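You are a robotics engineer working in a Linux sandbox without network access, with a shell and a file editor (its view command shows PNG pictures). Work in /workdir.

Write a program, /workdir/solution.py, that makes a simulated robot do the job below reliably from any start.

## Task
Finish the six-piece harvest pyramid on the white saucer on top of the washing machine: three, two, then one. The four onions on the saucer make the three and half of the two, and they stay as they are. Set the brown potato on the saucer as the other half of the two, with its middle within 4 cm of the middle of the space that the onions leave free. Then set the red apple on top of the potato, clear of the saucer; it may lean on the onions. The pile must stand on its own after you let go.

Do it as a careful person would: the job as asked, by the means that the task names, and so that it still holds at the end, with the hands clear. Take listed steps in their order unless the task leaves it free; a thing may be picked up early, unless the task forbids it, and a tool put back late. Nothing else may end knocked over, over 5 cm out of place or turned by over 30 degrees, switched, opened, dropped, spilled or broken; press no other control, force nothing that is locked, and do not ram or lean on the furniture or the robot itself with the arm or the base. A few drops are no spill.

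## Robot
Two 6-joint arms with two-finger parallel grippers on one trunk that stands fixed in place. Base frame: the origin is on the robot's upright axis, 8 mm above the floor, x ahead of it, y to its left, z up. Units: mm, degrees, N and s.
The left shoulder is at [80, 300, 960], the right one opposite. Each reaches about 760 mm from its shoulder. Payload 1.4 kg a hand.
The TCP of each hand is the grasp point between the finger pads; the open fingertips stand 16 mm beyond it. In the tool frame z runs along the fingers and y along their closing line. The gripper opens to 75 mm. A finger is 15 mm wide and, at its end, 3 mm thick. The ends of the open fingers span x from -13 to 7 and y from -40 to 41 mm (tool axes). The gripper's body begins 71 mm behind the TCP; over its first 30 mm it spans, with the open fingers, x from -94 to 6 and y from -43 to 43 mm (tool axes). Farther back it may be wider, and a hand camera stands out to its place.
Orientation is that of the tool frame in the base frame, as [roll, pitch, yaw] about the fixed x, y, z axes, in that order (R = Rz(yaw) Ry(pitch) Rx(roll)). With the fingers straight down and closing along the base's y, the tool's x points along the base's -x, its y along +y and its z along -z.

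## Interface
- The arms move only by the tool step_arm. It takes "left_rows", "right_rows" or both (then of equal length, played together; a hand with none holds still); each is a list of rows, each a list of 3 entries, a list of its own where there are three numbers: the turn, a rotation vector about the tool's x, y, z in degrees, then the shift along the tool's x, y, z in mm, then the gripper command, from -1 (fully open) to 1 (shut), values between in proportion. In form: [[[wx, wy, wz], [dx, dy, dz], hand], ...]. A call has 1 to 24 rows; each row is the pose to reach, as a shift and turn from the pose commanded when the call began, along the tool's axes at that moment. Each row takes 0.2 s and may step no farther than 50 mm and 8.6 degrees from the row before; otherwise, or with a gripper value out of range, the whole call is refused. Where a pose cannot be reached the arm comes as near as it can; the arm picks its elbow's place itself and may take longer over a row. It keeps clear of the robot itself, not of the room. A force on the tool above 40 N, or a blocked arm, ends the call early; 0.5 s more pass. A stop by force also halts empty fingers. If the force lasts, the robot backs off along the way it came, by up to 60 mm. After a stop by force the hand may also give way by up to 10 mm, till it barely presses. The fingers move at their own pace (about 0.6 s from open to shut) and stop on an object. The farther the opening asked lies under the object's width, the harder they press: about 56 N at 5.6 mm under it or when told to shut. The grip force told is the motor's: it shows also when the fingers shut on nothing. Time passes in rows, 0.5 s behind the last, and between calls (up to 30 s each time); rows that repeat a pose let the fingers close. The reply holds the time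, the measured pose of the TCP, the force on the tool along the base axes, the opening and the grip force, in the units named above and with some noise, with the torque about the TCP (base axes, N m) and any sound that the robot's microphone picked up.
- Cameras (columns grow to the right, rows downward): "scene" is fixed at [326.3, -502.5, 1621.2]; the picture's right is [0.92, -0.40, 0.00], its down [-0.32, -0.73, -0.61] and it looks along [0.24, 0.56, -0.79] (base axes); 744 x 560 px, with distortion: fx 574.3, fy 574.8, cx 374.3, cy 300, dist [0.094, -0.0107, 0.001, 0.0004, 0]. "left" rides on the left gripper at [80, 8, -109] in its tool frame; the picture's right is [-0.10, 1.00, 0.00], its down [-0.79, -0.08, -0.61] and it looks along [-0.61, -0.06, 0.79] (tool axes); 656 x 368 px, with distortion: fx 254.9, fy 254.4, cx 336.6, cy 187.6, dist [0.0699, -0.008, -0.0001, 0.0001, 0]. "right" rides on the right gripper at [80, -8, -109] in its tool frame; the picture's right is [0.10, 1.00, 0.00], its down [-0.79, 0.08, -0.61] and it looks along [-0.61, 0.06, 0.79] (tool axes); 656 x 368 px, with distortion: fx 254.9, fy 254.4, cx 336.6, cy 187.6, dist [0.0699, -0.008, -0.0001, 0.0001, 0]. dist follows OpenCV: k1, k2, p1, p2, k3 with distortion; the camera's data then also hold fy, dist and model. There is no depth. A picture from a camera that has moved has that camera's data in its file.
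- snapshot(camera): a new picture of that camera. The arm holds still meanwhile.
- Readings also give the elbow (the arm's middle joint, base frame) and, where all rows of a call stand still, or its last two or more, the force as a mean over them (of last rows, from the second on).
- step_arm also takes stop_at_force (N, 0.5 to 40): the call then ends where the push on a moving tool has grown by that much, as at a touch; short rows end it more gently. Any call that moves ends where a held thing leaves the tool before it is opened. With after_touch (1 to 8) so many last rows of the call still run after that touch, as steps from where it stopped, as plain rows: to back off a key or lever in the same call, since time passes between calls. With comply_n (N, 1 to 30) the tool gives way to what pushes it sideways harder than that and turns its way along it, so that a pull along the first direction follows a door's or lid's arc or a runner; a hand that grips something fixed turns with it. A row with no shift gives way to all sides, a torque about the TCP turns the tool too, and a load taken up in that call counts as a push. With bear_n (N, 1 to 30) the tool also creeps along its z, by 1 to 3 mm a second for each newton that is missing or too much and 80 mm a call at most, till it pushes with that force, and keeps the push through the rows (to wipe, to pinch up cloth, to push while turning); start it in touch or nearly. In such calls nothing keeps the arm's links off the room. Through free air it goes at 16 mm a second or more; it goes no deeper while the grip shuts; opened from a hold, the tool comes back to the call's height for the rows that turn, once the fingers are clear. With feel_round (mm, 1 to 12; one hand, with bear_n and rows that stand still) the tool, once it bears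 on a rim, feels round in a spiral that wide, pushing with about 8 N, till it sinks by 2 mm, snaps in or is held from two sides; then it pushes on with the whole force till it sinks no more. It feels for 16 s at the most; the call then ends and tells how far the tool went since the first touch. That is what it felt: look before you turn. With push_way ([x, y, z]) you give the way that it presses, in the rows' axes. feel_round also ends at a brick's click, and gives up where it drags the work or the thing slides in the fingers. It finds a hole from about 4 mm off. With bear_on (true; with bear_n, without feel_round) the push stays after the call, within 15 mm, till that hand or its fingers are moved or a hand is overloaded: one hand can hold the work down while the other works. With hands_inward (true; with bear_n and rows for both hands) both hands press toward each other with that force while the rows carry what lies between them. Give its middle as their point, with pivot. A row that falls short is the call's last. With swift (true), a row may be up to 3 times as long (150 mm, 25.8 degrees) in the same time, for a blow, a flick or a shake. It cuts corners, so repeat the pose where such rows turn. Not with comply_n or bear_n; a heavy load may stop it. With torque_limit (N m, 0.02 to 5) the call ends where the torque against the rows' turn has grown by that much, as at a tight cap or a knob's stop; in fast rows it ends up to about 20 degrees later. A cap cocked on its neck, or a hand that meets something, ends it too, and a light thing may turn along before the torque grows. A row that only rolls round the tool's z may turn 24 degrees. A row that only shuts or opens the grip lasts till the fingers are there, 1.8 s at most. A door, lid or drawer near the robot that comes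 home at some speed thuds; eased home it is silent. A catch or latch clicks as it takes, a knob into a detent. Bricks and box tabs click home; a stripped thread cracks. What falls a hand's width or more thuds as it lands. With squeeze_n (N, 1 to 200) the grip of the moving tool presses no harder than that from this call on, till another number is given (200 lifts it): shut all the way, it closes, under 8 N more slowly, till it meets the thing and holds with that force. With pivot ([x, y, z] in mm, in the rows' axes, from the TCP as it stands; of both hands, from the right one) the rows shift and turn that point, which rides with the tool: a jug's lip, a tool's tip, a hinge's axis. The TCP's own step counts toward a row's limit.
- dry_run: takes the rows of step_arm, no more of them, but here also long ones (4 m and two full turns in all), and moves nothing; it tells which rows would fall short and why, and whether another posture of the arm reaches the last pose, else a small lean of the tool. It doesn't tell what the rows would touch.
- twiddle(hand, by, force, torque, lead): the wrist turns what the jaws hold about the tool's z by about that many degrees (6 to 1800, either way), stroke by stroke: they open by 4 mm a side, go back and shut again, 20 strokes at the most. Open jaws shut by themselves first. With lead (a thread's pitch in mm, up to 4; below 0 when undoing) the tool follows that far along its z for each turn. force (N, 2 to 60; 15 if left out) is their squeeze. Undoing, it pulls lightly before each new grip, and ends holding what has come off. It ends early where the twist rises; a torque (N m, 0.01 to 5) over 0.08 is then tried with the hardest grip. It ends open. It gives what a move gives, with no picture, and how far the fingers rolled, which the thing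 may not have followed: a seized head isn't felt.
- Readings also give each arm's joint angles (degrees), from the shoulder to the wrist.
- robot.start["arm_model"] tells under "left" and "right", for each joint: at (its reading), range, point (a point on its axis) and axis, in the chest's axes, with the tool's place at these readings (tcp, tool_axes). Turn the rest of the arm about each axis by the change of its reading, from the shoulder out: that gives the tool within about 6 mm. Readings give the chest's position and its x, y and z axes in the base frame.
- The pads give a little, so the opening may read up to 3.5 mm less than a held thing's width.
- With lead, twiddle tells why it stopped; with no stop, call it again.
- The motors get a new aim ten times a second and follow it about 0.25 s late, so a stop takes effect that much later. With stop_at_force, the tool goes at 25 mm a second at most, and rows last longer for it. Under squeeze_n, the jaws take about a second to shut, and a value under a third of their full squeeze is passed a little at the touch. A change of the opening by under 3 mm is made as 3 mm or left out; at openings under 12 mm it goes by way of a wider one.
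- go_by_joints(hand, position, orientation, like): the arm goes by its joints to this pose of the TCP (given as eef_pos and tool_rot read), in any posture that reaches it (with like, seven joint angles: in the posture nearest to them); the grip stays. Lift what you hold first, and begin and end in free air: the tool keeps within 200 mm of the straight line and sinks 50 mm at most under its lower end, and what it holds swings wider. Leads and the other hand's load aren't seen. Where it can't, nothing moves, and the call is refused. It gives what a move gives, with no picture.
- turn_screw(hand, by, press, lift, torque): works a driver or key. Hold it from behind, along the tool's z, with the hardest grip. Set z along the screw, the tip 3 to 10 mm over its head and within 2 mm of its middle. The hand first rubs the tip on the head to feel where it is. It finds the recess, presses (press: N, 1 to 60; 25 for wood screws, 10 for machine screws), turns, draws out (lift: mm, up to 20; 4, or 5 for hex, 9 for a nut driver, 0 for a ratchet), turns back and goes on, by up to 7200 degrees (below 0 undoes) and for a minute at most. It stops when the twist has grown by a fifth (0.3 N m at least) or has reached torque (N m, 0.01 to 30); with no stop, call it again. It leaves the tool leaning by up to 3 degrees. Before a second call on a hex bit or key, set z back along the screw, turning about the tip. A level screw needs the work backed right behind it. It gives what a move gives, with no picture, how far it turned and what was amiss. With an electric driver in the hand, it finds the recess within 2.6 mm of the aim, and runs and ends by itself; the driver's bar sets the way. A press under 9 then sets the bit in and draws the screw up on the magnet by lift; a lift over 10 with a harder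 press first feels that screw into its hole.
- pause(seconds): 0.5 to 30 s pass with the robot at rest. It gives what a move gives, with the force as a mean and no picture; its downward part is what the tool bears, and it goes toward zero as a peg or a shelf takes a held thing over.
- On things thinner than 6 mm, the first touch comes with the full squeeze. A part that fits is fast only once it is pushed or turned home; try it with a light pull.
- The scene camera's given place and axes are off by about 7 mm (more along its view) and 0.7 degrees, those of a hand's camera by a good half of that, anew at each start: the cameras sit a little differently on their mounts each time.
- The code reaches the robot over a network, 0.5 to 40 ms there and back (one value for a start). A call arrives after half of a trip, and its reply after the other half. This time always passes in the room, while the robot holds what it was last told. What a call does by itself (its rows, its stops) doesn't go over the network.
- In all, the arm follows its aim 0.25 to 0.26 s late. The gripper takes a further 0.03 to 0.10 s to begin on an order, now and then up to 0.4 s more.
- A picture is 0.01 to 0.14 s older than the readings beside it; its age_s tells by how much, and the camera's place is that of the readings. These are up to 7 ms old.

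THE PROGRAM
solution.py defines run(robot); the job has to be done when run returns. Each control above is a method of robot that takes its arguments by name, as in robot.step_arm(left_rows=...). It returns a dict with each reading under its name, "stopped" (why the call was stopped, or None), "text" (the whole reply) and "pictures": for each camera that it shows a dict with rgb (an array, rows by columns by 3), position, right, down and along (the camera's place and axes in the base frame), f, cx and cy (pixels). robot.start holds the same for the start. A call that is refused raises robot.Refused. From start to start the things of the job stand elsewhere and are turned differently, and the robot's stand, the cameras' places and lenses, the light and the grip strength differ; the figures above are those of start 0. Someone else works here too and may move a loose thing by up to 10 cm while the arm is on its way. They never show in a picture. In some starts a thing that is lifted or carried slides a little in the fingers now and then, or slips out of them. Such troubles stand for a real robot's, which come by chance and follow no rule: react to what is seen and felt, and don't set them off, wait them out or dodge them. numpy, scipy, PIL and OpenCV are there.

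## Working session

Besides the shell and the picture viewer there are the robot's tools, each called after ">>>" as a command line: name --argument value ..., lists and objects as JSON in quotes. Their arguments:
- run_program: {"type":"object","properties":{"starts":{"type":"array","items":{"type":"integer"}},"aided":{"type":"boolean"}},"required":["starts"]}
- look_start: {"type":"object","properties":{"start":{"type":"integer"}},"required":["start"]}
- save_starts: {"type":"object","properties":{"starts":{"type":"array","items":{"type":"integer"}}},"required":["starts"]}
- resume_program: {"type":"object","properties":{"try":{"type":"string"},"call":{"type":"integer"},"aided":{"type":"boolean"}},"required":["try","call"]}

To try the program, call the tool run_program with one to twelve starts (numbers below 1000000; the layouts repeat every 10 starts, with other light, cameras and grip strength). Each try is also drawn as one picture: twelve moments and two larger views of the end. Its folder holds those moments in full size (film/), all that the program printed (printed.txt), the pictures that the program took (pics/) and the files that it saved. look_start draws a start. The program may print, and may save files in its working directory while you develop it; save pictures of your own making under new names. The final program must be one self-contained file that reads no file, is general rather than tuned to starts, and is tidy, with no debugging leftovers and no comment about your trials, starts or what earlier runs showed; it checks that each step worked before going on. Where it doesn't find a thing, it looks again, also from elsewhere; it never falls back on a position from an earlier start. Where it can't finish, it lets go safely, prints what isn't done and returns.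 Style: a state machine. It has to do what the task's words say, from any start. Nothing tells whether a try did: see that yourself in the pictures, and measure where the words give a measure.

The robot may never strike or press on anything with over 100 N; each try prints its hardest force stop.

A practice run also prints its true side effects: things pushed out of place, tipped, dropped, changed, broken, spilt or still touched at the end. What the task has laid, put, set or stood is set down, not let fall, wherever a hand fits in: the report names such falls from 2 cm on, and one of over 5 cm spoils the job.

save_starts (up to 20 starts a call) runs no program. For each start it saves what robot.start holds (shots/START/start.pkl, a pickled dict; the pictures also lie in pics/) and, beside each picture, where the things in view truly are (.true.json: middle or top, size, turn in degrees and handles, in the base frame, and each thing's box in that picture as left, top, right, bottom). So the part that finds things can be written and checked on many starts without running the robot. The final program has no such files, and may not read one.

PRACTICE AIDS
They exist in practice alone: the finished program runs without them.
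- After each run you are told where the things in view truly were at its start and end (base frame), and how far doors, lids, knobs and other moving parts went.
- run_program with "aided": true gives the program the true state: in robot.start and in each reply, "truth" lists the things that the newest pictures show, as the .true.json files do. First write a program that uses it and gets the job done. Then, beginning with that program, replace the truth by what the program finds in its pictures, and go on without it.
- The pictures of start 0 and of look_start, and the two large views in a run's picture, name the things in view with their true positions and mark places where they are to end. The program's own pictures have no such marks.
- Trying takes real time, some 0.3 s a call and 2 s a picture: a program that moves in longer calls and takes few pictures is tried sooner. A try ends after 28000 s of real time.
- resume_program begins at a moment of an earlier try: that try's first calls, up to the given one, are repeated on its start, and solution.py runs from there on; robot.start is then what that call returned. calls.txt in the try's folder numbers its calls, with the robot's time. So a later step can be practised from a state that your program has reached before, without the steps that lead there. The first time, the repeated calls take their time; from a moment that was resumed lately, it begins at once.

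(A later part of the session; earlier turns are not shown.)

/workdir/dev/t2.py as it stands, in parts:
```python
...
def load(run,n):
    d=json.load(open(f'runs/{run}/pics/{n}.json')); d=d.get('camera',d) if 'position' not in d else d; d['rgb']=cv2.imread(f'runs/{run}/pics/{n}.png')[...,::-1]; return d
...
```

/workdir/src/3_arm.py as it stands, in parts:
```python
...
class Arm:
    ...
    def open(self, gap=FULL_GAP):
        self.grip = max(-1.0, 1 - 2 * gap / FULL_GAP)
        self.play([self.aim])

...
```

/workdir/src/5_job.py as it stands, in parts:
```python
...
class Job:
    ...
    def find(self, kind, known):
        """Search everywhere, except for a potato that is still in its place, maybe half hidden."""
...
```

>>> run_program --starts '[40,41,42,43,44,45,46,47,48,49]' --aided true

```text
start 40: the program ran to its end; ended at 274 s after 246 calls; force stops 0; side effects: onion was pushed out of place; picture: runs/012_start40/film.png
truly, at the start (base frame, mm): potato middle [518.0, 221.0, 868.0], turned -22.0 degrees; pot saucer middle [688.0, 53.0, 859.0], turned 1.0 degrees; apple middle [758.0, -180.0, 876.0], turned 121.0 degrees; washing machine power button middle [367.0, -215.0, 798.0], slid to -0.0 (shut 0.0, open 3.0); detergent drawer middle [418.0, 231.0, 763.0], slid to 0.0 (shut 0.0, open 140.0); washing machine start button middle [367.0, -215.0, 752.0], slid to -0.0 (shut 0.0, open 3.0); washing machine programme dial middle [349.0, 39.0, 773.0], turned to -0.0 degrees (shut 0.0, open 240.0); onion middle [704.0, 114.0, 900.0], turned 1.0 degrees; onion middle [655.0, 18.0, 900.0], turned 1.0 degrees; onion middle [710.0, 54.0, 900.0], turned 1.0 degrees; walnut middle [814.0, 221.0, 861.0], turned 1.0 degrees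; onion middle [707.0, -8.0, 900.0], turned 1.0 degrees
truly, at the end (base frame, mm): potato middle [702.0, 80.0, 896.0], turned -78.0 degrees; pot saucer middle [688.0, 53.0, 859.0], turned 1.0 degrees; apple middle [540.0, 16.0, 876.0], turned 130.0 degrees; detergent drawer middle [418.0, 231.0, 763.0], slid to 0.0 (shut 0.0, open 140.0)
truly, parts that move: washing machine power button slides from 0 (shut) to 3 (open) mm: -0 at the start, -0 to -0 on the way, -0 at the end; detergent drawer slides from 0 (shut) to 140 (open) mm: 0 at the start, 0 to 0 on the way, 0 at the end; washing machine start button slides from 0 (shut) to 3 (open) mm: -0 at the start, -0 to -0 on the way, -0 at the end; washing machine programme dial turns from 0 (shut) to 240 (open) degrees: -0 at the start, -0 to -0 on the way, -0 at the end; washer water tap turns from 0 (shut) to 90 (open) degrees: 90 at the start, 90 to 90 on the way, 90 at the end

start 41: the program ran to its end; ended at 145 s after 126 calls; force stops 0; side effects: none; picture: runs/012_start41/film.png
truly, at the start (base frame, mm): potato middle [586.0, 294.0, 868.0], turned -26.0 degrees; pot saucer middle [729.0, 70.0, 859.0], turned 5.0 degrees; apple middle [667.0, -155.0, 876.0], turned -34.0 degrees; washing machine power button middle [468.0, -213.0, 798.0], slid to -0.0 (shut 0.0, open 3.0); detergent drawer middle [492.0, 236.0, 763.0], slid to 0.0 (shut 0.0, open 140.0); washing machine start button middle [468.0, -213.0, 752.0], slid to -0.0 (shut 0.0, open 3.0); washing machine programme dial middle [435.0, 41.0, 773.0], turned to -0.0 degrees (shut 0.0, open 240.0); onion middle [742.0, 133.0, 900.0], turned 5.0 degrees; onion middle [698.0, 34.0, 900.0], turned 5.0 degrees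; onion middle [751.0, 72.0, 900.0], turned 5.0 degrees; walnut middle [845.0, 246.0, 861.0], turned 5.0 degrees
truly, at the end (base frame, mm): potato middle [679.0, 105.0, 896.0], turned -32.0 degrees; pot saucer middle [729.0, 70.0, 859.0], turned 5.0 degrees; apple middle [682.0, 106.0, 950.0], turned -3.0 degrees; washing machine power button middle [468.0, -213.0, 798.0], slid to -0.0 (shut 0.0, open 3.0); detergent drawer middle [492.0, 236.0, 763.0], slid to 0.0 (shut 0.0, open 140.0); washing machine start button middle [468.0, -213.0, 752.0], slid to -0.0 (shut 0.0, open 3.0); washing machine programme dial middle [435.0, 41.0, 773.0], turned to -0.0 degrees (shut 0.0, open 240.0)
truly, parts that move: washing machine power button slides from 0 (shut) to 3 (open) mm: -0 at the start, -0 to -0 on the way, -0 at the end; detergent drawer slides from 0 (shut) to 140 (open) mm: 0 at the start, 0 to 0 on the way, 0 at the end; washing machine start button slides from 0 (shut) to 3 (open) mm: -0 at the start, -0 to -0 on the way, -0 at the end; washing machine programme dial turns from 0 (shut) to 240 (open) degrees: -0 at the start, -0 to -0 on the way, -0 at the end

start 42: the program ran to its end; ended at 148 s after 157 calls; force stops 0; side effects: none; picture: runs/012_start42/film.png
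truly, at the start (base frame, mm): potato middle [654.0, 238.0, 871.0], turned -75.0 degrees; pot saucer middle [615.0, -2.0, 862.0], turned 6.0 degrees; apple middle [694.0, -234.0, 879.0], turned 1.0 degrees; washing machine programme dial middle [254.0, -47.0, 776.0], turned to -0.0 degrees (shut 0.0, open 240.0); onion middle [584.0, -40.0, 903.0], turned 6.0 degrees; onion middle [626.0, 60.0, 903.0], turned 6.0 degrees; onion middle [639.0, -61.0, 903.0], turned 6.0 degrees; walnut middle [726.0, 176.0, 863.0], turned 6.0 degrees; onion middle [636.0, 0.0, 903.0], turned 6.0 degrees
truly, at the end (base frame, mm): potato middle [572.0, 34.0, 899.0], turned -37.0 degrees; pot saucer middle [615.0, -2.0, 862.0], turned 6.0 degrees; apple middle [574.0, 36.0, 953.0], turned 20.0 degrees; onion middle [585.0, -40.0, 903.0], turned 6.0 degrees; onion middle [626.0, 60.0, 903.0], turned 6.0 degrees; onion middle [639.0, -61.0, 903.0], turned 6.0 degrees; onion middle [637.0, 0.0, 903.0], turned 6.0 degrees
truly, parts that move: washing machine programme dial turns from 0 (shut) to 240 (open) degrees: -0 at the start, -0 to -0 on the way, -0 at the end; washer water tap turns from 0 (shut) to 90 (open) degrees: 90 at the start, 90 to 90 on the way, 90 at the end; detergent drawer slides from 0 (shut) to 140 (open) mm: 0 at the start, 0 to 0 on the way, 0 at the end

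start 43: the program ran to its end; ended at 90 s after 89 calls; force stops 0; side effects: none; picture: runs/012_start43/film.png
truly, at the start (base frame, mm): potato middle [513.0, 184.0, 868.0], turned -48.0 degrees; pot saucer middle [527.0, 32.0, 859.0], turned 3.0 degrees; apple middle [542.0, -165.0, 876.0], turned 4.0 degrees; washing machine power button middle [401.0, -236.0, 798.0], slid to -0.0 (shut 0.0, open 3.0); washing machine start button middle [401.0, -236.0, 752.0], slid to -0.0 (shut 0.0, open 3.0); detergent drawer middle [438.0, 212.0, 763.0], slid to 0.0 (shut 0.0, open 140.0); onion middle [542.0, 94.0, 900.0], turned 3.0 degrees; walnut middle [648.0, 204.0, 860.0], turned 3.0 degrees; washing machine programme dial middle [375.0, 18.0, 773.0], turned to -0.0 degrees (shut 0.0, open 240.0); onion middle [549.0, 33.0, 900.0], turned 3.0 degrees; onion middle [549.0, -28.0, 900.0], turned 3.0 degrees; onion middle [495.0, -4.0, 900.0], turned 3.0 degrees
truly, at the end (base frame, mm): potato middle [479.0, 65.0, 896.0], turned -25.0 degrees; pot saucer middle [527.0, 32.0, 859.0], turned 3.0 degrees; apple middle [477.0, 70.0, 950.0], turned 21.0 degrees; washing machine power button middle [401.0, -236.0, 798.0], slid to -0.0 (shut 0.0, open 3.0); onion middle [542.0, 94.0, 900.0], turned 3.0 degrees; washing machine start button middle [401.0, -236.0, 752.0], slid to -0.0 (shut 0.0, open 3.0); onion middle [495.0, -4.0, 900.0], turned 3.0 degrees; detergent drawer middle [438.0, 212.0, 763.0], slid to 0.0 (shut 0.0, open 140.0); onion middle [549.0, -28.0, 900.0], turned 3.0 degrees; onion middle [549.0, 33.0, 900.0], turned 3.0 degrees; walnut middle [648.0, 204.0, 860.0], turned 3.0 degrees
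truly, parts that move: washing machine power button slides from 0 (shut) to 3 (open) mm: -0 at the start, -0 to -0 on the way, -0 at the end; washing machine start button slides from 0 (shut) to 3 (open) mm: -0 at the start, -0 to -0 on the way, -0 at the end; detergent drawer slides from 0 (shut) to 140 (open) mm: 0 at the start, 0 to 0 on the way, 0 at the end; washing machine programme dial turns from 0 (shut) to 240 (open) degrees: -0 at the start, -0 to -0 on the way, -0 at the end

start 44: the program ran to its end; ended at 142 s after 123 calls; force stops 0; side effects: none; picture: runs/012_start44/film.png
truly, at the start (base frame, mm): potato middle [631.0, 272.0, 867.0], turned 45.0 degrees; pot saucer middle [660.0, 74.0, 858.0], turned 6.0 degrees; apple middle [751.0, -129.0, 875.0], turned 103.0 degrees; washing machine power button middle [457.0, -209.0, 797.0], slid to -0.0 (shut 0.0, open 3.0); detergent drawer middle [471.0, 240.0, 762.0], slid to 0.0 (shut 0.0, open 140.0); washing machine start button middle [457.0, -209.0, 751.0], slid to -0.0 (shut 0.0, open 3.0); washing machine programme dial middle [418.0, 44.0, 772.0], turned to -0.0 degrees (shut 0.0, open 240.0); onion middle [672.0, 137.0, 899.0], turned 6.0 degrees; onion middle [630.0, 37.0, 899.0], turned 6.0 degrees; onion middle [682.0, 77.0, 899.0], turned 6.0 degrees; walnut middle [772.0, 252.0, 859.0], turned 6.0 degrees; onion middle [685.0, 16.0, 899.0], turned 6.0 degrees
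truly, at the end (base frame, mm): potato middle [608.0, 110.0, 895.0], turned -9.0 degrees; pot saucer middle [660.0, 74.0, 858.0], turned 6.0 degrees; apple middle [608.0, 109.0, 949.0], turned 131.0 degrees; washing machine power button middle [457.0, -209.0, 797.0], slid to -0.0 (shut 0.0, open 3.0); detergent drawer middle [471.0, 240.0, 762.0], slid to 0.0 (shut 0.0, open 140.0); washing machine start button middle [457.0, -209.0, 751.0], slid to -0.0 (shut 0.0, open 3.0); washing machine programme dial middle [418.0, 44.0, 772.0], turned to -0.0 degrees (shut 0.0, open 240.0); onion middle [672.0, 137.0, 899.0], turned 6.0 degrees; onion middle [630.0, 37.0, 899.0], turned 6.0 degrees; onion middle [682.0, 77.0, 899.0], turned 6.0 degrees
truly, parts that move: washing machine power button slides from 0 (shut) to 3 (open) mm: -0 at the start, -0 to -0 on the way, -0 at the end; detergent drawer slides from 0 (shut) to 140 (open) mm: 0 at the start, 0 to 0 on the way, 0 at the end; washing machine start button slides from 0 (shut) to 3 (open) mm: -0 at the start, -0 to -0 on the way, -0 at the end; washing machine programme dial turns from 0 (shut) to 240 (open) degrees: -0 at the start, -0 to -0 on the way, -0 at the end

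start 45: the program ran to its end; ended at 103 s after 94 calls; force stops 0; side effects: none; picture: runs/012_start45/film.png
truly, at the start (base frame, mm): potato middle [651.0, 202.0, 870.0], turned 179.0 degrees; pot saucer middle [655.0, -25.0, 861.0], turned 2.0 degrees; apple middle [631.0, -276.0, 878.0], turned 29.0 degrees; washing machine power button middle [421.0, -291.0, 800.0], slid to -0.0 (shut 0.0, open 3.0); washing machine start button middle [421.0, -291.0, 754.0], slid to -0.0 (shut 0.0, open 3.0); detergent drawer middle [471.0, 155.0, 764.0], slid to 0.0 (shut 0.0, open 140.0); washing machine programme dial middle [402.0, -37.0, 775.0], turned to -0.0 degrees (shut 0.0, open 240.0); onion middle [622.0, -60.0, 902.0], turned 2.0 degrees; onion middle [674.0, -85.0, 902.0], turned 2.0 degrees; onion middle [671.0, 36.0, 902.0], turned 2.0 degrees; onion middle [677.0, -24.0, 902.0], turned 2.0 degrees; walnut middle [780.0, 143.0, 862.0], turned 2.0 degrees
truly, at the end (base frame, mm): potato middle [610.0, 7.0, 898.0], turned 164.0 degrees; pot saucer middle [655.0, -25.0, 861.0], turned 2.0 degrees; apple middle [609.0, 12.0, 952.0], turned 57.0 degrees; washing machine power button middle [421.0, -291.0, 800.0], slid to -0.0 (shut 0.0, open 3.0); washing machine start button middle [421.0, -291.0, 754.0], slid to -0.0 (shut 0.0, open 3.0); detergent drawer middle [471.0, 155.0, 764.0], slid to 0.0 (shut 0.0, open 140.0); washing machine programme dial middle [402.0, -37.0, 775.0], turned to -0.0 degrees (shut 0.0, open 240.0); onion middle [622.0, -60.0, 902.0], turned 2.0 degrees; onion middle [674.0, -85.0, 902.0], turned 2.0 degrees
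truly, parts that move: washing machine power button slides from 0 (shut) to 3 (open) mm: -0 at the start, -0 to -0 on the way, -0 at the end; washing machine start button slides from 0 (shut) to 3 (open) mm: -0 at the start, -0 to -0 on the way, -0 at the end; detergent drawer slides from 0 (shut) to 140 (open) mm: 0 at the start, 0 to 0 on the way, 0 at the end; washing machine programme dial turns from 0 (shut) to 240 (open) degrees: -0 at the start, -0 to -0 on the way, -0 at the end

start 46: the program ran to its end; ended at 95 s after 93 calls; force stops 0; side effects: none; picture: runs/012_start46/film.png
truly, at the start (base frame, mm): potato middle [585.0, 197.0, 866.0], turned 12.0 degrees; pot saucer middle [522.0, -33.0, 857.0], turned -5.0 degrees; apple middle [417.0, -284.0, 874.0], turned 127.0 degrees; washing machine power button middle [358.0, -279.0, 796.0], slid to -0.0 (shut 0.0, open 3.0); washing machine start button middle [358.0, -279.0, 750.0], slid to -0.0 (shut 0.0, open 3.0); detergent drawer middle [461.0, 158.0, 760.0], slid to 0.0 (shut 0.0, open 140.0); onion middle [484.0, -64.0, 898.0], turned -5.0 degrees; washing machine programme dial middle [370.0, -24.0, 771.0], turned to -0.0 degrees (shut 0.0, open 240.0); onion middle [534.0, -96.0, 898.0], turned -5.0 degrees; onion middle [545.0, 26.0, 898.0], turned -5.0 degrees; walnut middle [666.0, 119.0, 858.0], turned -5.0 degrees; onion middle [543.0, -35.0, 898.0], turned -5.0 degrees
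truly, at the end (base frame, mm): potato middle [482.0, 11.0, 894.0], turned -28.0 degrees; pot saucer middle [522.0, -33.0, 857.0], turned -5.0 degrees; apple middle [483.0, 10.0, 948.0], turned 153.0 degrees; washing machine power button middle [358.0, -279.0, 796.0], slid to -0.0 (shut 0.0, open 3.0); onion middle [485.0, -64.0, 898.0], turned -5.0 degrees; onion middle [534.0, -96.0, 898.0], turned -5.0 degrees; washing machine start button middle [358.0, -279.0, 750.0], slid to -0.0 (shut 0.0, open 3.0); onion middle [543.0, -35.0, 898.0], turned -5.0 degrees; onion middle [545.0, 26.0, 898.0], turned -5.0 degrees; detergent drawer middle [461.0, 158.0, 760.0], slid to 0.0 (shut 0.0, open 140.0); walnut middle [666.0, 119.0, 858.0], turned -5.0 degrees
truly, parts that move: washing machine power button slides from 0 (shut) to 3 (open) mm: -0 at the start, -0 to -0 on the way, -0 at the end; washing machine start button slides from 0 (shut) to 3 (open) mm: -0 at the start, -0 to -0 on the way, -0 at the end; detergent drawer slides from 0 (shut) to 140 (open) mm: 0 at the start, 0 to 0 on the way, 0 at the end; washing machine programme dial turns from 0 (shut) to 240 (open) degrees: -0 at the start, -0 to -0 on the way, -0 at the end

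start 47: the program ran to its end; ended at 102 s after 93 calls; force stops 0; side effects: none; picture: runs/012_start47/film.png
truly, at the start (base frame, mm): potato middle [641.0, 107.0, 877.0], turned -118.0 degrees; pot saucer middle [546.0, -164.0, 868.0], turned -6.0 degrees; apple middle [642.0, -326.0, 885.0], turned 163.0 degrees; washing machine power button middle [348.0, -305.0, 807.0], slid to -0.0 (shut 0.0, open 3.0); washing machine start button middle [348.0, -305.0, 761.0], slid to -0.0 (shut 0.0, open 3.0); onion middle [508.0, -195.0, 909.0], turned -6.0 degrees; onion middle [557.0, -227.0, 909.0], turned -6.0 degrees; detergent drawer middle [455.0, 131.0, 771.0], slid to 0.0 (shut 0.0, open 140.0); onion middle [568.0, -167.0, 909.0], turned -6.0 degrees; onion middle [570.0, -106.0, 909.0], turned -6.0 degrees; washing machine programme dial middle [363.0, -50.0, 782.0], turned to -0.0 degrees (shut 0.0, open 240.0); walnut middle [692.0, -13.0, 869.0], turned -6.0 degrees
truly, at the end (base frame, mm): potato middle [507.0, -129.0, 905.0], turned -180.0 degrees; pot saucer middle [546.0, -164.0, 868.0], turned -6.0 degrees; apple middle [510.0, -125.0, 959.0], turned -175.0 degrees; onion middle [508.0, -195.0, 909.0], turned -6.0 degrees; onion middle [557.0, -227.0, 909.0], turned -6.0 degrees; washing machine power button middle [348.0, -305.0, 807.0], slid to -0.0 (shut 0.0, open 3.0); onion middle [568.0, -167.0, 909.0], turned -6.0 degrees; washing machine start button middle [348.0, -305.0, 761.0], slid to -0.0 (shut 0.0, open 3.0); onion middle [570.0, -106.0, 909.0], turned -6.0 degrees; detergent drawer middle [455.0, 131.0, 771.0], slid to 0.0 (shut 0.0, open 140.0); washing machine programme dial middle [363.0, -50.0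, 782.0], turned to -0.0 degrees (shut 0.0, open 240.0)
truly, parts that move: washing machine power button slides from 0 (shut) to 3 (open) mm: -0 at the start, -0 to -0 on the way, -0 at the end; washing machine start button slides from 0 (shut) to 3 (open) mm: -0 at the start, -0 to -0 on the way, -0 at the end; detergent drawer slides from 0 (shut) to 140 (open) mm: 0 at the start, 0 to 0 on the way, 0 at the end; washing machine programme dial turns from 0 (shut) to 240 (open) degrees: -0 at the start, -0 to -0 on the way, -0 at the end

start 48: the program ran to its end; ended at 206 s after 198 calls; force stops 0; side effects: none; picture: runs/012_start48/film.png
truly, at the start (base frame, mm): potato middle [756.0, 345.0, 867.0], turned -10.0 degrees; pot saucer middle [736.0, 99.0, 858.0], turned 6.0 degrees; apple middle [729.0, -133.0, 875.0], turned 106.0 degrees; washing machine power button middle [424.0, -198.0, 797.0], slid to -0.0 (shut 0.0, open 3.0); detergent drawer middle [436.0, 251.0, 761.0], slid to 0.0 (shut 0.0, open 140.0); washing machine start button middle [424.0, -198.0, 751.0], slid to -0.0 (shut 0.0, open 3.0); washing machine programme dial middle [384.0, 55.0, 772.0], turned to -0.0 degrees (shut 0.0, open 240.0); onion middle [748.0, 162.0, 899.0], turned 6.0 degrees; onion middle [706.0, 62.0, 899.0], turned 6.0 degrees; onion middle [758.0, 102.0, 899.0], turned 6.0 degrees; onion middle [761.0, 41.0, 899.0], turned 6.0 degrees
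truly, at the end (base frame, mm): potato middle [686.0, 132.0, 896.0], turned -36.0 degrees; pot saucer middle [736.0, 99.0, 858.0], turned 6.0 degrees; apple middle [684.0, 131.0, 950.0], turned 138.0 degrees; washing machine power button middle [424.0, -198.0, 797.0], slid to -0.0 (shut 0.0, open 3.0); detergent drawer middle [436.0, 251.0, 761.0], slid to 0.0 (shut 0.0, open 140.0); washing machine start button middle [424.0, -198.0, 751.0], slid to -0.0 (shut 0.0, open 3.0); washing machine programme dial middle [384.0, 55.0, 772.0], turned to -0.0 degrees (shut 0.0, open 240.0)
truly, parts that move: washing machine power button slides from 0 (shut) to 3 (open) mm: -0 at the start, -0 to -0 on the way, -0 at the end; detergent drawer slides from 0 (shut) to 140 (open) mm: 0 at the start, 0 to 0 on the way, 0 at the end; washing machine start button slides from 0 (shut) to 3 (open) mm: -0 at the start, -0 to -0 on the way, -0 at the end; washing machine programme dial turns from 0 (shut) to 240 (open) degrees: -0 at the start, -0 to -0 on the way, -0 at the end; washer water tap turns from 0 (shut) to 90 (open) degrees: 90 at the start, 90 to 90 on the way, 90 at the end

start 49: the program ran to its end; ended at 116 s after 110 calls; force stops 0; side effects: none; picture: runs/012_start49/film.png
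truly, at the start (base frame, mm): potato middle [453.0, 215.0, 876.0], turned -114.0 degrees; pot saucer middle [550.0, 43.0, 867.0], turned 1.0 degrees; apple middle [495.0, -128.0, 884.0], turned 157.0 degrees; washing machine power button middle [376.0, -307.0, 806.0], slid to -0.0 (shut 0.0, open 3.0); washing machine start button middle [376.0, -307.0, 760.0], slid to -0.0 (shut 0.0, open 3.0); detergent drawer middle [428.0, 139.0, 771.0], slid to 0.0 (shut 0.0, open 140.0); onion middle [567.0, 104.0, 908.0], turned 1.0 degrees; washing machine programme dial middle [359.0, -52.0, 781.0], turned to -0.0 degrees (shut 0.0, open 240.0); walnut middle [676.0, 211.0, 868.0], turned 1.0 degrees; onion middle [572.0, 44.0, 908.0], turned 1.0 degrees; onion middle [517.0, 8.0, 908.0], turned 1.0 degrees; onion middle [570.0, -17.0, 908.0], turned 1.0 degrees
truly, at the end (base frame, mm): potato middle [511.0, 76.0, 904.0], turned -180.0 degrees; pot saucer middle [550.0, 43.0, 867.0], turned 1.0 degrees; apple middle [510.0, 80.0, 958.0], turned 156.0 degrees; washing machine power button middle [376.0, -307.0, 806.0], slid to -0.0 (shut 0.0, open 3.0); onion middle [567.0, 105.0, 908.0], turned 2.0 degrees; washing machine start button middle [376.0, -307.0, 760.0], slid to -0.0 (shut 0.0, open 3.0); detergent drawer middle [428.0, 139.0, 771.0], slid to 0.0 (shut 0.0, open 140.0); onion middle [515.0, 7.0, 908.0], turned 7.0 degrees; onion middle [572.0, 44.0, 908.0], turned 1.0 degrees; onion middle [570.0, -18.0, 908.0], turned 1.0 degrees; walnut middle [676.0, 211.0, 868.0], turned 1.0 degrees
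truly, parts that move: washing machine power button slides from 0 (shut) to 3 (open) mm: -0 at the start, -0 to -0 on the way, -0 at the end; washing machine start button slides from 0 (shut) to 3 (open) mm: -0 at the start, -0 to -0 on the way, -0 at the end; detergent drawer slides from 0 (shut) to 140 (open) mm: 0 at the start, 0 to 0 on the way, 0 at the end; washing machine programme dial turns from 0 (shut) to 240 (open) degrees: -0 at the start, -0 to -0 on the way, -0 at the end
```

```bash
cd /workdir && cat runs/012_start40/out.txt | cut -c1-220; grep -E "Setback|Not done|stands|Error" runs/012_start4[1-9]/out.txt
```

```text
[9 t8] survey 3 saucer [676.9  41.4 884.6] potato [-162.7  165.1   22.6] y162 apple [  64.9 -226.3   28.9] y0 nut [120.8 161.1  15.7] y0  TRUE p [-170.  168.   23.] y-22 t0 a [  70. -233.   31.] y121 t0 [ 1.5 -3.   3. ] 
[9 t8] plan left potato tilt 46 az -12 -> -21 [627.7  78.  907.6] True
[14 t17] approach drift [ -3.1 -12.    0.7] load [0. 0. 0.] gap 75.0 q3 121  TRUE p [-170.  168.   23.] y-22 t0 a [  70. -233.   31.] y121 t0
[18 t22] grasp drift [ -3.1 -12.    0.7] load [4.3 0.7 4.1] gap 50.8 q3 116  TRUE p [-171.  167.   23.] y-22 t0 a [  70. -233.   31.] y121 t0
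[20 t26] carry drift [ -3.1 -12.    0.7] load [4.3 0.7 4.1] gap 50.0 q3 71  TRUE p [-100.   59.  110.] y-35 t1 a [  70. -233.   31.] y121 t0
[25 t29]   sight True [-95.2  55.3 108.3] ERR [ 3.8 -3.7 -0.7] drift [ -7.9 -10.9  -1.4] load [5.  0.3 4.4]
[29 t32]   sight True [-61.3  44.8  72. ] ERR [ 1.7 -1.2 -1. ] drift [-9.2 -6.7 -2.5] load [4.7 0.4 4. ]
[41 t42]   touch True [ 0.6 -0.6  0. ]
[44 t42]   sight True [-46.4  38.3  49.5] ERR [ 2.6  0.3 -2.5] drift [-7.2 -4.2 -4.2] load [4.7 0.3 3.7]
[44 t42] lower drift [-7.2 -4.2 -4.2] load [4.7 0.3 3.7] gap 50.0 q3 66  TRUE p [-49.  38.  52.] y-35 t4 a [  70. -233.   31.] y121 t0
[47 t48] release drift [-7.2 -4.2 -4.2] load [4.7 0.3 3.7] gap 75.0 q3 87  TRUE p [-47.  38.  51.] y-34 t0 a [  70. -233.   31.] y121 t0
[52 t54] survey 3 saucer [677.   40.9 885.4] potato [-45.   35.6  49.6] y142 apple [  66.7 -226.    28.7] y0 nut [120.6 160.8  15.7] y0  TRUE p [-47.  38.  51.] y-34 t0 a [  70. -233.   31.] y121 t0 [ 0.8 -3.   3. ] [-3.
[52 t54] plan right apple tilt 58 az 10 -> 35 [507.6  11.1 888.4] False
[57 t68] approach drift [-12.5 -11.1   6.2] load [4.7 0.3 3.7] gap 75.0 q3 58  TRUE p [-47.  38.  51.] y-34 t0 a [  70. -233.   31.] y121 t0
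[61 t72] grasp drift [-12.5 -11.1   6.2] load [-2.4  0.4  5. ] gap 63.0 q3 28  TRUE p [-47.  38.  51.] y-34 t0 a [  71. -233.   31.] y121 t0
[63 t78] carry drift [-12.5 -11.1   6.2] load [-2.4  0.4  5. ] gap 62.9 q3 101  TRUE p [-47.  38.  51.] y-34 t0 a [-162.  -37.   60.] y146 t1
[79 t90]   touch True [2.8 1.7 0.2]
[79 t90] lower drift [-12.5 -11.1   6.2] load [-2.4  0.4  5. ] gap 62.9 q3 105  TRUE p [-47.  38.  51.] y-34 t0 a [-161.  -35.   32.] y146 t1
[82 t93] release drift [-12.5 -11.1   6.2] load [-2.4  0.4  5. ] gap 74.8 q3 117  TRUE p [-47.  38.  51.] y-34 t0 a [-161.  -35.   31.] y146 t0
[86 t97] survey 3 saucer [677.   40.1 886.2] potato [-45.5  35.9  49.1] y144 apple [-154.4  -28.9   28.9] y-0 nut [120.4 160.7  15.6] y-0  TRUE p [-47.  38.  51.] y-34 t0 a [-161.  -35.   31.] y146 t0 [ 0.8 -3.   3. ] [-
[86 t97] plan left apple tilt 55 az -32 -> -21 [631.5  76.1 961.2] True
[93 t108] approach drift [-0.   0.3 -3.1] load [-2.4  0.4  5. ] gap 75.0 q3 112  TRUE p [-47.  38.  51.] y-34 t0 a [-161.  -35.   31.] y146 t0
[103 t116] grasp drift [-0.   0.3 -3.1] load [14.   0.7  2. ] gap 66.1 q3 103  TRUE p [-47.  38.  51.] y-34 t0 a [-161.  -35.   31.] y146 t0
[105 t120] carry drift [-0.   0.3 -3.1] load [14.   0.7  2. ] gap 66.1 q3 76  TRUE p [-47.  38.  51.] y-34 t0 a [-93.  42. 130.] y157 t3
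[113 t128]   sight True [-39.9  -0.4  58.8] ERR [ 5.1 -3.4  5.8] drift [ -2.1 -13.2   3.7] load [14.   0.6  1.6]
[120 t134]   sight True [-23.7  -4.3  26. ] ERR [ 33.3 -17.3   2. ] drift [-14.6 -19.4  -1.5] load [13.7 -0.1  1.5]
[125 t143]   touch False [ -2.5  -2.2 -45.3]
Setback: the apple came down beside its place
[126 t144] lower drift [-14.6 -19.4  -1.5] load [13.7 -0.1  1.5] gap 65.9 q3 69  TRUE p [16. 28. 51.] y-75 t0 a [-45.  48.  60.] y157 t2
[134 t150]   sight True [-31.5  26.4  61.9] ERR [62.5 -6.6 15.9] drift [-7.4 -6.5 12.6] load [14.   0.3  1.5]
[141 t157]   sight True [-10.4  -0.5  26.1] ERR [ 61.6 -10.5   7.1] drift [ -9.5 -12.4   5.5] load [13.9  0.   1.7]
Setback: a move ended early (row 1 steps farther than a row can; nothing moved)
[145 t165] recover drift [ -9.5 -12.4   5.5] load [13.9  0.   1.7] gap 63.8 q3 66  TRUE p [15. 28. 51.] y-75 t0 a [-57.  44.  75.] y150 t0
[147 t168] carry drift [ -9.5 -12.4   5.5] load [13.9  0.   1.7] gap 63.8 q3 75  TRUE p [15. 28. 51.] y-75 t0 a [-85.  54.  83.] y150 t1
[155 t173]   sight True [-40.6  19.   45.2] ERR [60.4 -8.   8.2] drift [-10.4  -9.9   6.1] load [15.4 -0.   1. ]
[162 t179]   sight True [-7.1  0.6 29.3] ERR [ 62.9 -12.4   6.3] drift [ -8.2 -13.9   4. ] load [15.8 -0.2  1.4]
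[167 t188]   touch False [ -0.7   1.5 -40.6]
Setback: the apple came down beside its place
[168 t190] lower drift [ -8.2 -13.9   4. ] load [15.8 -0.2  1.4] gap 63.6 q3 70  TRUE p [15. 28. 51.] y-78 t0 a [-54.  44.  59.] y149 t1
[176 t196]   sight True [-36.   19.5  49.7] ERR [64.  -8.5  7.7] drift [-5.9 -8.2  5.9] load [15.9 -0.1  0.3]
[183 t201]   sight True [-10.2   0.2  27.3] ERR [ 63.8 -11.8   4.3] drift [ -5.4 -11.1   1.5] load [16.3  0.2 -0.2]
Setback: a move ended early (row 1 steps farther than a row can; nothing moved)
[187 t210] recover drift [ -5.4 -11.1   1.5] load [16.3  0.2 -0.2] gap 63.6 q3 66  TRUE p [15. 28. 51.] y-78 t0 a [-60.  41.  80.] y149 t1
[189 t212] carry drift [ -5.4 -11.1   1.5] load [16.3  0.2 -0.2] gap 63.6 q3 75  TRUE p [15. 28. 51.] y-78 t0 a [-86.  51.  88.] y149 t0
[197 t218]   sight True [-43.4  29.7  53.7] ERR [60.6  4.7  9.7] drift [-8.7  3.5  7.2] load [16.3  0.4  0. ]
[204 t224]   sight True [-10.9   5.   30.1] ERR [62.1  5.  11.1] drift [-9.   5.4  9.3] load [17.4  0.1 -0.1]
[209 t234]   touch False [  2.4  -0.8 -36.7]
Setback: the apple came down beside its place
[210 t236] lower drift [-9.   5.4  9.3] load [17.4  0.1 -0.1] gap 62.3 q3 65  TRUE p [15. 27. 51.] y-78 t0 a [-53.  26.  60.] y143 t3
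[218 t242]   sight True [-41.1   9.1  43.4] ERR [58.9 -2.9  4.4] drift [-9.9 -0.9  1.2] load [16.2 -0.7 -2.6]
[225 t249]   sight True [-10.5   2.7  29.6] ERR [58.5 -3.3  2.6] drift [-10.8  -1.6   0.1] load [16.7 -0.3 -2.8]
Setback: the apple came down beside its place
[227 t253] carry drift [-10.8  -1.6   0.1] load [16.7 -0.3 -2.8] gap 62.0 q3 93  TRUE p [14. 27. 51.] y-78 t0 a [-141.  -32.   32.] y132 t1
[239 t263]   touch True [ 1.3 -0.9  4.9]
[239 t263] lower drift [-10.8  -1.6   0.1] load [16.7 -0.3 -2.8] gap 61.9 q3 102  TRUE p [14. 27. 51.] y-78 t0 a [-150.  -36.   32.] y130 t3
[242 t267] release drift [-10.8  -1.6   0.1] load [16.7 -0.3 -2.8] gap 73.9 q3 120  TRUE p [14. 27. 51.] y-78 t0 a [-148.  -37.   31.] y130 t0
Not done: the apple is not on the potato. Last trouble: the apple came down beside its place.
runs/012_start41/out.txt:The pyramid stands, and the hands are clear.
runs/012_start42/out.txt:Setback: the potato came down beside its place
runs/012_start42/out.txt:Setback: the potato came down beside its place
runs/012_start42/out.txt:Setback: the potato came down beside its place
runs/012_start42/out.txt:The pyramid stands, and the hands are clear.
runs/012_start43/out.txt:The pyramid stands, and the hands are clear.
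runs/012_start44/out.txt:The pyramid stands, and the hands are clear.
runs/012_start45/out.txt:The pyramid stands, and the hands are clear.
runs/012_start46/out.txt:The pyramid stands, and the hands are clear.
runs/012_start47/out.txt:The pyramid stands, and the hands are clear.
runs/012_start48/out.txt:Setback: the apple came down beside its place
runs/012_start48/out.txt:The pyramid stands, and the hands are clear.
runs/012_start49/out.txt:Setback: the potato came down beside its place
runs/012_start49/out.txt:The pyramid stands, and the hands are clear.
```

View /workdir/runs/012_start40/film.png

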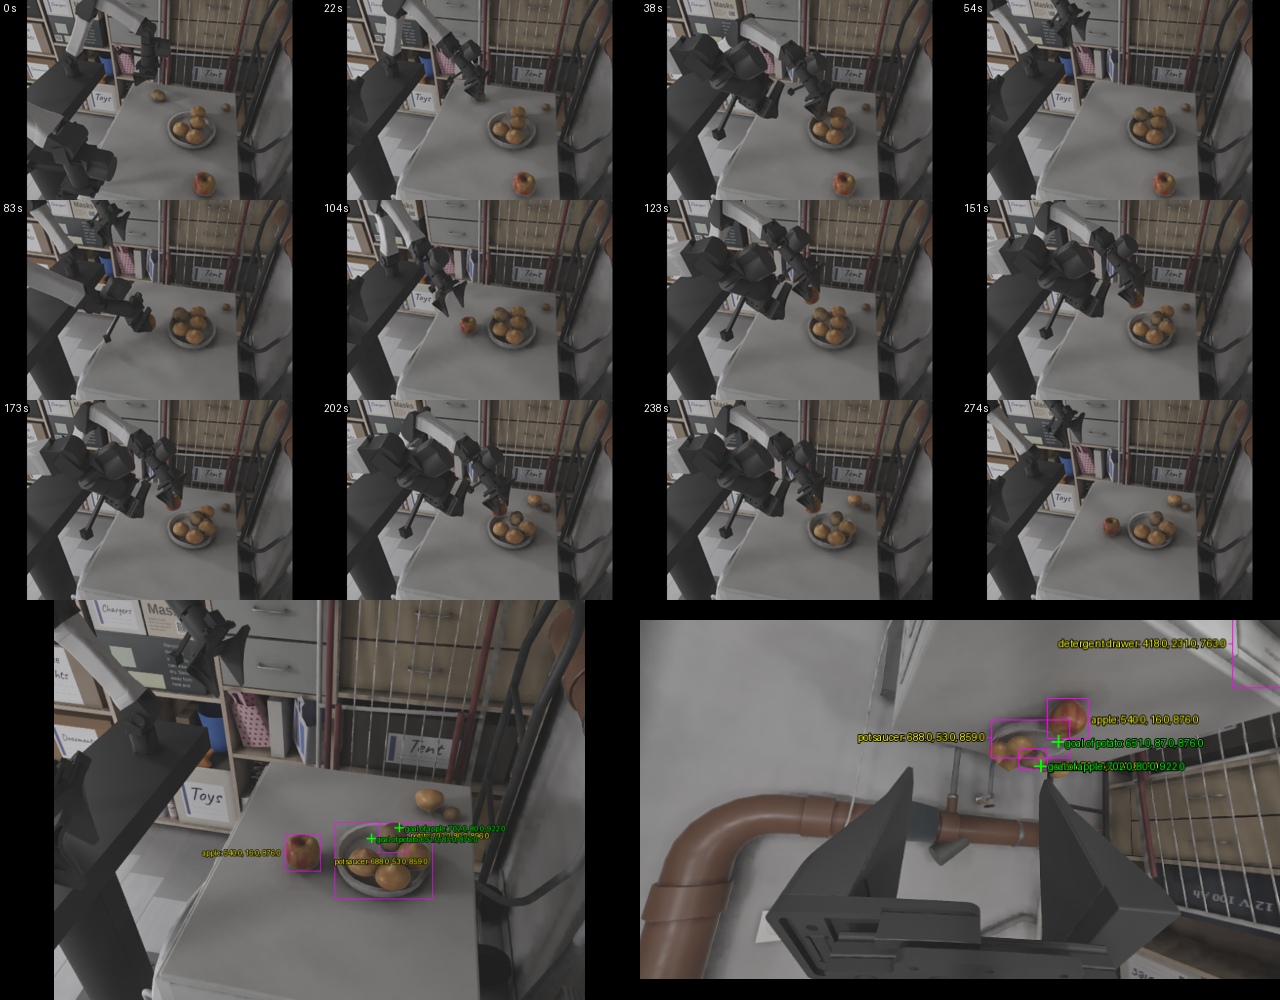

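```bash
cd /workdir && cat dev/t4.py; cat dev/lib.py; python3 - <<'E'
import pickle, numpy as np
np.set_printoptions(precision=1,suppress=True,linewidth=200)
log,marks=pickle.load(open('runs/012_start40/log.pkl','rb'))
for i in list(range(44,54))+list(range(84,122)):
    n,kw,r=log[i]
    if n=='step_arm' and 'left_rows' in kw:
        print(i,len(kw['left_rows']),np.array(kw['left_rows'][-1][0]),np.array(kw['left_rows'][-1][1]),r['left_eef_pos'],r['left_joint angles'],r['stopped'], [l for l in r['text'].split('\n') if 'short' in l or 'reach' in l])
E
```

```text
exec(open('dev/lib.py').read())
log,marks=loadrun(sys.argv[1]); side=sys.argv[2]; L=Linkage(log[0][2],side); L.low[2]=10
for i in range(int(sys.argv[3]),int(sys.argv[4])):
    n,kw,r=log[i]
    if n!='step_arm': continue
    p=np.array(r[side+'_eef_pos']); R=Rotation.from_euler('xyz',r[side+'_tool_rot'],True).as_matrix(); q=np.array(r[side+'_joint angles'])[L.joints]
    if 'p0' in dir(): print(i,'cmd',R@kw[side+'_rows'][-1][1],'went',p-p0,'dq',q-q0,'F',r[side+'_contact_force'],'T',r[side+'_wrist_torque'],[t['centre'] for t in r.get('truth',[]) if t['name']==sys.argv[5]])
    p0=p;q0=q
import pickle,json,time,sys,glob
exec(''.join(open(f).read() for f in sorted(glob.glob('/workdir/src/[1-5]*.py'))))
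np.set_printoptions(precision=1,suppress=True,linewidth=200)
KINDS={k.name:k for k in (APPLE,POTATO,ONION,NUT)}
class Replay:
    Refused=KeyError
    def __init__(s,log,i): s.log=log; s.start=log[0][2]; s.i=i
    def snapshot(s,camera):
        for j in range(s.i,len(s.log)):
            if s.log[j][0]=='snapshot' and s.log[j][1]['camera']==camera: return s.log[j][2]
    def step_arm(s,**k): raise RuntimeError('move')
def restore(log,mark):
    name,i,d=mark; d=pickle.loads(d); j=Job(Replay(log,i)); T=lambda t:Thing(KINDS[t[0]],t[1],t[2])
    if d['onions']: j.saucer=Saucer([T(t) for t in d['onions']])
    j.things={KINDS[t[0]]:T(t) for t in d['things']}; j.load=d['load']
    for a,v in zip(j.arms,d['arms']): vars(a).update(v)
    t=d['transfer']
    if t: j.transfer=Transfer(j.arms[t[0]=='right'],T(t[1]),*t[2:])
    j.truth=d['truth']; return j
def loadrun(r): return pickle.load(open(f'/workdir/runs/{r}/log.pkl' if '/' not in r else r+'/log.pkl','rb'))
FITS=[]
_i=View.__init__
def _init(s,p,*a,**k): _i(s,p,*a,**k); s.rgb=np.asarray(p['rgb'])
View.__init__=_init
_f=View.fit; _e=View.edges
def _edges(s,*a,**k): r=_e(s,*a,**k); s.last.append(r[1]); return r
def _fit(s,group,others,*a,**k):
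    s.last=[]; r=_f(s,group,others,*a,**k)
    FITS.append(dict(v=s,first=[s.outline(t) for t in group],final=[s.outline(t) for t in moved(group,r.shift,r.turn)] if r else [],edges=s.last[-len(group):],r=r,group=group,clear=s.clear_of(others,length(middle_of(group)-s.eye)),eye=s.eye.copy())); return r
View.fit=_fit; View.edges=_edges
def tile(f,tag='',size=320,layer=None):
    v=f['v']; P=np.vstack(f['first']+f['final']); c=(P.max(0)+P.min(0))/2; h=(P.max(0)-P.min(0)).max()*.6+12; k=size/2/h
    if v.rgb.shape[0]<400: k=-k
    M=np.array([[k,0,size/2-k*c[0]],[0,k,size/2-k*c[1]]]); src=cv2.convertScaleAbs(v.rgb[...,::-1],alpha=1.5)
    if layer: src=cv2.cvtColor(np.uint8(np.clip(layer(v),0,1)*255),cv2.COLOR_GRAY2BGR)
    src[...,0]=np.where(f['clear']<.5,np.minimum(255,src[...,0]+45.),src[...,0])
    im=cv2.warpAffine(src,M,(size,size)); T=lambda p:np.int32((p*k+M[:,2]).round())
    for l in f['first']: cv2.polylines(im,[T(l)],True,(255,255,0),1)
    for l in f['final']: cv2.polylines(im,[T(l)],True,(0,255,0),1)
    for e in f['edges']:
        for p in T(e): cv2.circle(im,tuple(map(int,p)),1,(0,0,255),-1)
    cv2.putText(im,tag+(f" {f['r'].share:.2f} {f['r'].shift}" if f['r'] else ' None'),(2,12),0,.42,(0,255,255)); return im
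def sheet(ims,n=6):
    while len(ims)%n: ims.append(ims[0]*0)
    cv2.imwrite('/workdir/pics/a.png',np.vstack([np.hstack(ims[i:i+n]) for i in range(0,len(ims),n)]))
class Follow:
    """replays the logged calls in order"""
    Refused=KeyError
    def __init__(s,log,i,job): s.log=log; s.start=log[0][2]; s.i=i; s.job=job
    def snapshot(s,camera):
        while not(s.log[s.i][0]=='snapshot' and s.log[s.i][1]['camera']==camera):
            if s.log[s.i][0]=='step_arm':
                for a in s.job.arms:
                    if a.side+'_rows' in s.log[s.i][1]: a.read(s.log[s.i][2])
            s.i+=1
        s.i+=1; return s.log[s.i-1][2]
    def step_arm(s,**k):
        if s.i<len(s.log) and s.log[s.i][0]=='step_arm': s.i+=1
        return [e for e in s.log[:s.i] if e[0]!='snapshot'][-1][2]
def replay(log,mark):
    j=restore(log,mark); j.robot=Follow(log,mark[1],j)
    for a in j.arms: a.robot=j.robot
    FITS.clear(); return j,getattr(j,mark[0])()
45 1 [ 0.  0. -0.] [0. 0. 0.] [638.2, 84.0, 917.1] [20.4, 46.3, 0.0, 66.1, 17.3, 89.6, -0.7] None ["left hand out of reach, approached as far as the arm can: row 1 (row 1: the arm can't take that pose from this posture; short by 0.0 mm and 3.0 degrees)"]
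46 8 [-0.  -0.5  0. ] [ -2.2  -0.7 -68.6] [579.7, 105.3, 940.3] [20.5, 30.4, 0.0, 87.1, 12.4, 89.6, -0.6] None []
47 1 [-0.  0.  0.] [0. 0. 0.] [579.4, 104.8, 940.4] [20.6, 30.3, 0.0, 87.1, 12.4, 89.7, -0.6] None []
48 16 [-0.7  5.  -1.5] [  73.4   64.7 -322. ] [327.2, 271.1, 1092.4] [-0.6, -26.6, 0.0, 107.5, 55.6, 75.3, -14.1] None []
87 13 [ 7.5 -7.3  9.5] [  -8.9 -158.7  261.9] [455.2, 54.9, 923.8] [32.5, 11.9, 0.0, 119.2, -4.5, 91.7, -1.0] None []
88 2 [ 1.3 -6.  -1.4] [-42.5   8.3 -31.3] [457.7, 59.8, 967.5] [31.0, 6.1, 0.0, 119.0, -3.5, 89.5, -0.7] None []
89 1 [ 0.3  2.7 -0.3] [21.1  0.9 13. ] [458.2, 60.2, 951.8] [30.6, 8.1, 0.0, 119.2, -4.0, 88.7, -0.6] None []
91 3 [-0.4 -1.4  0.4] [-3.6 -4.4 58.3] [496.6, 31.3, 919.4] [31.5, 20.5, 0.0, 112.0, -10.0, 89.5, -0.4] None []
92 1 [-0.1 -0.3 -0.1] [-6.9 -0.9 -9.8] [492.6, 33.3, 917.9] [31.5, 20.2, 0.0, 111.9, -8.3, 89.6, -0.4] None []
94 1 [-0.1  0.3 -0.1] [ 3.5 -2.9 15. ] [500.9, 24.7, 921.5] [32.0, 21.6, 0.0, 110.0, -9.3, 89.9, -0.2] None []
95 1 [-0.1  0.3 -0.2] [ 2.3 -0.2  1.4] [500.2, 24.7, 917.0] [32.0, 22.1, 0.0, 110.0, -9.3, 89.9, 0.2] None []
96 1 [-0.1 -0.2  0.5] [-1.2  0.3 -0.7] [501.3, 25.4, 917.8] [32.0, 22.1, 0.0, 110.0, -9.4, 90.4, 0.2] None []
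97 1 [ 0.7 -0.1  0.1] [-1.1 -2.3 -0.7] [500.1, 23.7, 917.7] [32.2, 22.1, 0.0, 110.0, -9.4, 90.2, 0.1] None []
98 5 [-0.3 -0.1 -0.2] [-1.   4.8 34.7] [527.4, 9.6, 903.2] [31.9, 29.3, 0.0, 103.7, -11.2, 90.1, -0.1] None []
99 2 [ 0.4  0.3 -0.2] [ 2.  -4.6  1.2] [526.6, 7.3, 902.1] [32.1, 29.6, 0.0, 103.3, -10.7, 90.1, 0.0] None []
100 2 [-0.3 -0.1 -0.3] [-0.5  3.7 -0.3] [528.1, 9.1, 902.2] [31.8, 29.6, 0.0, 103.0, -10.3, 90.0, 0.1] None []
101 2 [-0.2 -0.1  0.7] [-1.  -2.9 -0.5] [526.9, 7.3, 902.3] [32.1, 29.6, 0.0, 102.9, -10.2, 90.2, 0.0] None []
102 1 [ 0. -0. -0.] [0. 0. 0.] [527.1, 6.4, 903.3] [32.2, 29.6, 0.0, 102.9, -10.4, 90.4, 0.0] None []
104 4 [ 0.  -4.3  0.1] [-49.7  -0.8 -39.4] [517.4, 11.8, 944.9] [32.4, 23.2, 0.0, 102.8, -5.0, 90.5, 0.0] None []
105 9 [-8.9  4.5 -6.7] [-54.6 113.    3.6] [598.8, 89.4, 1000.9] [21.1, 30.5, 0.0, 76.4, 17.7, 89.2, 0.3] None []
107 2 [-0.4  2.7  1. ] [21.1 -3.9 17.7] [600.8, 87.3, 972.8] [21.5, 33.7, 0.0, 75.9, 17.9, 90.2, 0.2] None []
108 3 [0.  0.  0.2] [-0.  -0.2  0. ] [600.7, 86.7, 968.8] [21.6, 34.2, 0.0, 75.8, 18.1, 90.3, 0.2] None []
109 4 [ 0.3 -1.8 -0.1] [-13.    2.3 -11.8] [599.9, 88.1, 973.0] [21.4, 33.4, 0.0, 76.3, 17.8, 89.9, 0.0] None []
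110 3 [-0.2  1.6  0.2] [12.3 -2.5 10.5] [600.1, 85.6, 974.5] [21.7, 33.5, 0.0, 75.9, 18.0, 90.1, 0.0] None []
114 4 [ 0.1  0.1 -0.4] [ 3.6 17.5 35.7] [630.7, 90.3, 952.5] [19.9, 41.0, 0.0, 68.5, 18.0, 88.6, -0.7] None []
115 3 [-0.2  0.   0.4] [-0.  -2.9  0.1] [630.4, 88.6, 950.0] [20.1, 41.3, 0.0, 68.4, 17.9, 88.8, -0.8] None []
116 3 [-0.3 -0.1 -0.3] [-0.7  4.1 -0.7] [631.7, 91.1, 949.1] [19.8, 41.5, 0.0, 68.3, 18.0, 88.9, -0.9] None []
117 3 [ 0.8 -1.6 -0.1] [-12.9  -6.5 -10.5] [629.2, 88.6, 946.5] [20.1, 41.4, 0.0, 68.9, 17.7, 89.0, -0.7] None []
121 8 [-0.2  1.1  0.1] [ 1.9 16.1 12. ] [642.9, 96.8, 959.0] [18.8, 43.0, 0.0, 63.9, 20.1, 87.9, -1.6] None []
```

```bash
cd /workdir && python3 - <<'E'
import pickle, numpy as np, glob
np.set_printoptions(precision=1,suppress=True,linewidth=200)
log,marks=pickle.load(open('runs/012_start40/log.pkl','rb'))
for n,i,d in marks[:26]:
    d=pickle.loads(d); print(n,i,*[a['aim']-a['angles'] for a in d['arms']])
print(log[45][2]['text']); print(log[44][2]['t'],log[45][1])
for f in sorted(glob.glob('runs/01[12]*/log.pkl')):
    log,marks=pickle.load(open(f,'rb'))
    print(f,[ (i,l[l.find('short by'):]) for i,(n,kw,r) in enumerate(log) for l in r.get('text','').split('\n') if 'short by' in l][:5], np.max([np.abs(a['aim']-a['angles']) for n,i,d in marks for a in pickle.loads(d)['arms']],0))
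E
```

```text
survey 5 [ 0.  -0.7 -0.5  0.1 -0.4 -0.5] [ 0.3 -0.5 -0.7  0.3 -0.1 -0.2]
decide 10 [-0.  -0.4  0.5 -0.6 -0.6  0.2] [ 0.  -0.1  0.3 -0.3 -0.2  0.1]
approach 10 [-0.  -0.4  0.5 -0.6 -0.6  0.2] [ 0.  -0.1  0.3 -0.3 -0.2  0.1]
grasp 15 [-0.2  0.6 -0.5 -0.6 -0.4 -0.2] [ 0.  -0.1  0.3 -0.3 -0.2  0.1]
carry 19 [-0.2  0.4 -0.3 -0.2 -0.3  0. ] [ 0.  -0.1  0.3 -0.3 -0.2  0.1]
sight_goal 23 [-0.   0.2 -0.7 -0.5  0.2 -0.3] [ 0.3  0.8 -1.1  1.  -0.2 -0.4]
sight_goal 27 [ 0.3  0.3 -1.  -0.8  0.2 -0.1] [ 0.3  0.8 -1.1  1.  -0.2 -0.4]
lower 30 [ 0.3  0.3 -1.  -0.8  0.2 -0.1] [ 0.3  0.8 -1.1  1.  -0.2 -0.4]
sight_goal 42 [ 0.1  0.1  1.3  1.9 -0.5 -0.2] [ 0.3  0.8 -1.1  1.  -0.2 -0.4]
release 45 [ 0.1  0.1  1.3  1.9 -0.5 -0.2] [ 0.3  0.8 -1.1  1.  -0.2 -0.4]
survey 48 [-0.1  1.8 -6.6  7.7 -0.7 -0.3] [ 0.3  0.8 -1.1  1.  -0.2 -0.4]
decide 53 [  0.9   7.  -10.9   6.9   0.9  -0.6] [-0.4 -0.4  0.5  0.3  0.2  0.3]
approach 53 [  0.9   7.  -10.9   6.9   0.9  -0.6] [-0.4 -0.4  0.5  0.3  0.2  0.3]
grasp 58 [  0.9   7.  -10.9   6.9   0.9  -0.6] [ 0.2  1.1 -1.   0.6  0.   0.4]
carry 62 [  0.9   7.  -10.9   6.9   0.9  -0.6] [ 0.2  0.8 -0.9  0.7  0.  -0.1]
lower 64 [  0.9   7.  -10.9   6.9   0.9  -0.6] [ 0.2 -1.6  0.1 -2.1  0.1 -0. ]
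release 80 [  0.9   7.  -10.9   6.9   0.9  -0.6] [-0.   0.3  0.6 -0.2  0.2 -0.3]
survey 83 [  0.9   7.  -10.9   6.9   0.9  -0.6] [-0.1 -0.9  0.6  0.2  0.2 -0.3]
decide 87 [  0.9   7.  -10.9   6.9   0.9  -0.6] [-0.6  0.1 -0.8  0.6 -0.6 -0.5]
approach 87 [  0.9   7.  -10.9   6.9   0.9  -0.6] [-0.6  0.1 -0.8  0.6 -0.6 -0.5]
grasp 94 [-0.4 -0.4 -4.9  7.1 -1.   0.3] [-0.6  0.1 -0.8  0.6 -0.6 -0.5]
carry 104 [-0.4  0.7 -4.   7.  -1.3 -0. ] [-0.6  0.1 -0.8  0.6 -0.6 -0.5]
sight_goal 111 [-0.1  4.  -9.6  7.  -0.6 -0.4] [ 0.2  0.9 -0.9  0.8 -0.6 -0.4]
sight_goal 118 [ -0.1   2.2 -10.1   7.2  -1.   -0.3] [ 0.2  0.9 -0.9  0.8 -0.6 -0.4]
lower 121 [ -0.1   2.2 -10.1   7.2  -1.   -0.3] [ 0.2  0.9 -0.9  0.8 -0.6 -0.4]
sight_goal 132 [ -0.    2.6 -10.3   7.4  -0.6  -0.4] [ 0.3 -0.6 -0.3  0.3 -0.1 -0.1]
t: 44.7
left_eef_pos: [638.2, 84.0, 917.1]
left_tool_rot: [179.6, 50.3, 158.5]
left_contact_force: [1.8, -0.7, 0.0]
left_mean force: [2.85, -0.6, 0.98]
left_wrist_torque: [0.0, 0.03, -0.03]
left_finger_gap: 62.0
left_grasp_force: 0.0
left_joint angles: [20.4, 46.3, 0.0, 66.1, 17.3, 89.6, -0.7]
left_elbow: [258.1, 226.1, 1142.0]
left hand out of reach, approached as far as the arm can: row 1 (row 1: the arm can't take that pose from this posture; short by 0.0 mm and 3.0 degrees)
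right_eef_pos: [504.4, -126.2, 1082.4]
right_tool_rot: [179.6, 46.7, -121.6]
right_contact_force: [-5.3, 0.0, -4.1]
right_mean force: [-4.96, -0.79, -3.46]
right_wrist_torque: [0.0, -0.04, -0.08]
right_finger_gap: 75.0
right_grasp_force: 0.0
right_joint angles: [13.5, 24.2, 0.0, 59.4, 59.7, 58.8, -34.4]
right_elbow: [185.0, -270.2, 1201.1]
left joints allow a turn about the tool's z of: [120.0, -120.0]
chest position: [-0.2, -0.1, 959.9]
chest axes: [[1.0, 0.0, 0.0], [0.0, 1.0, 0.0], [0.0, 0.0, 1.0]]Traceback (most recent call last):
  File "<stdin>", line 6, in <module>
KeyError: 't'
```

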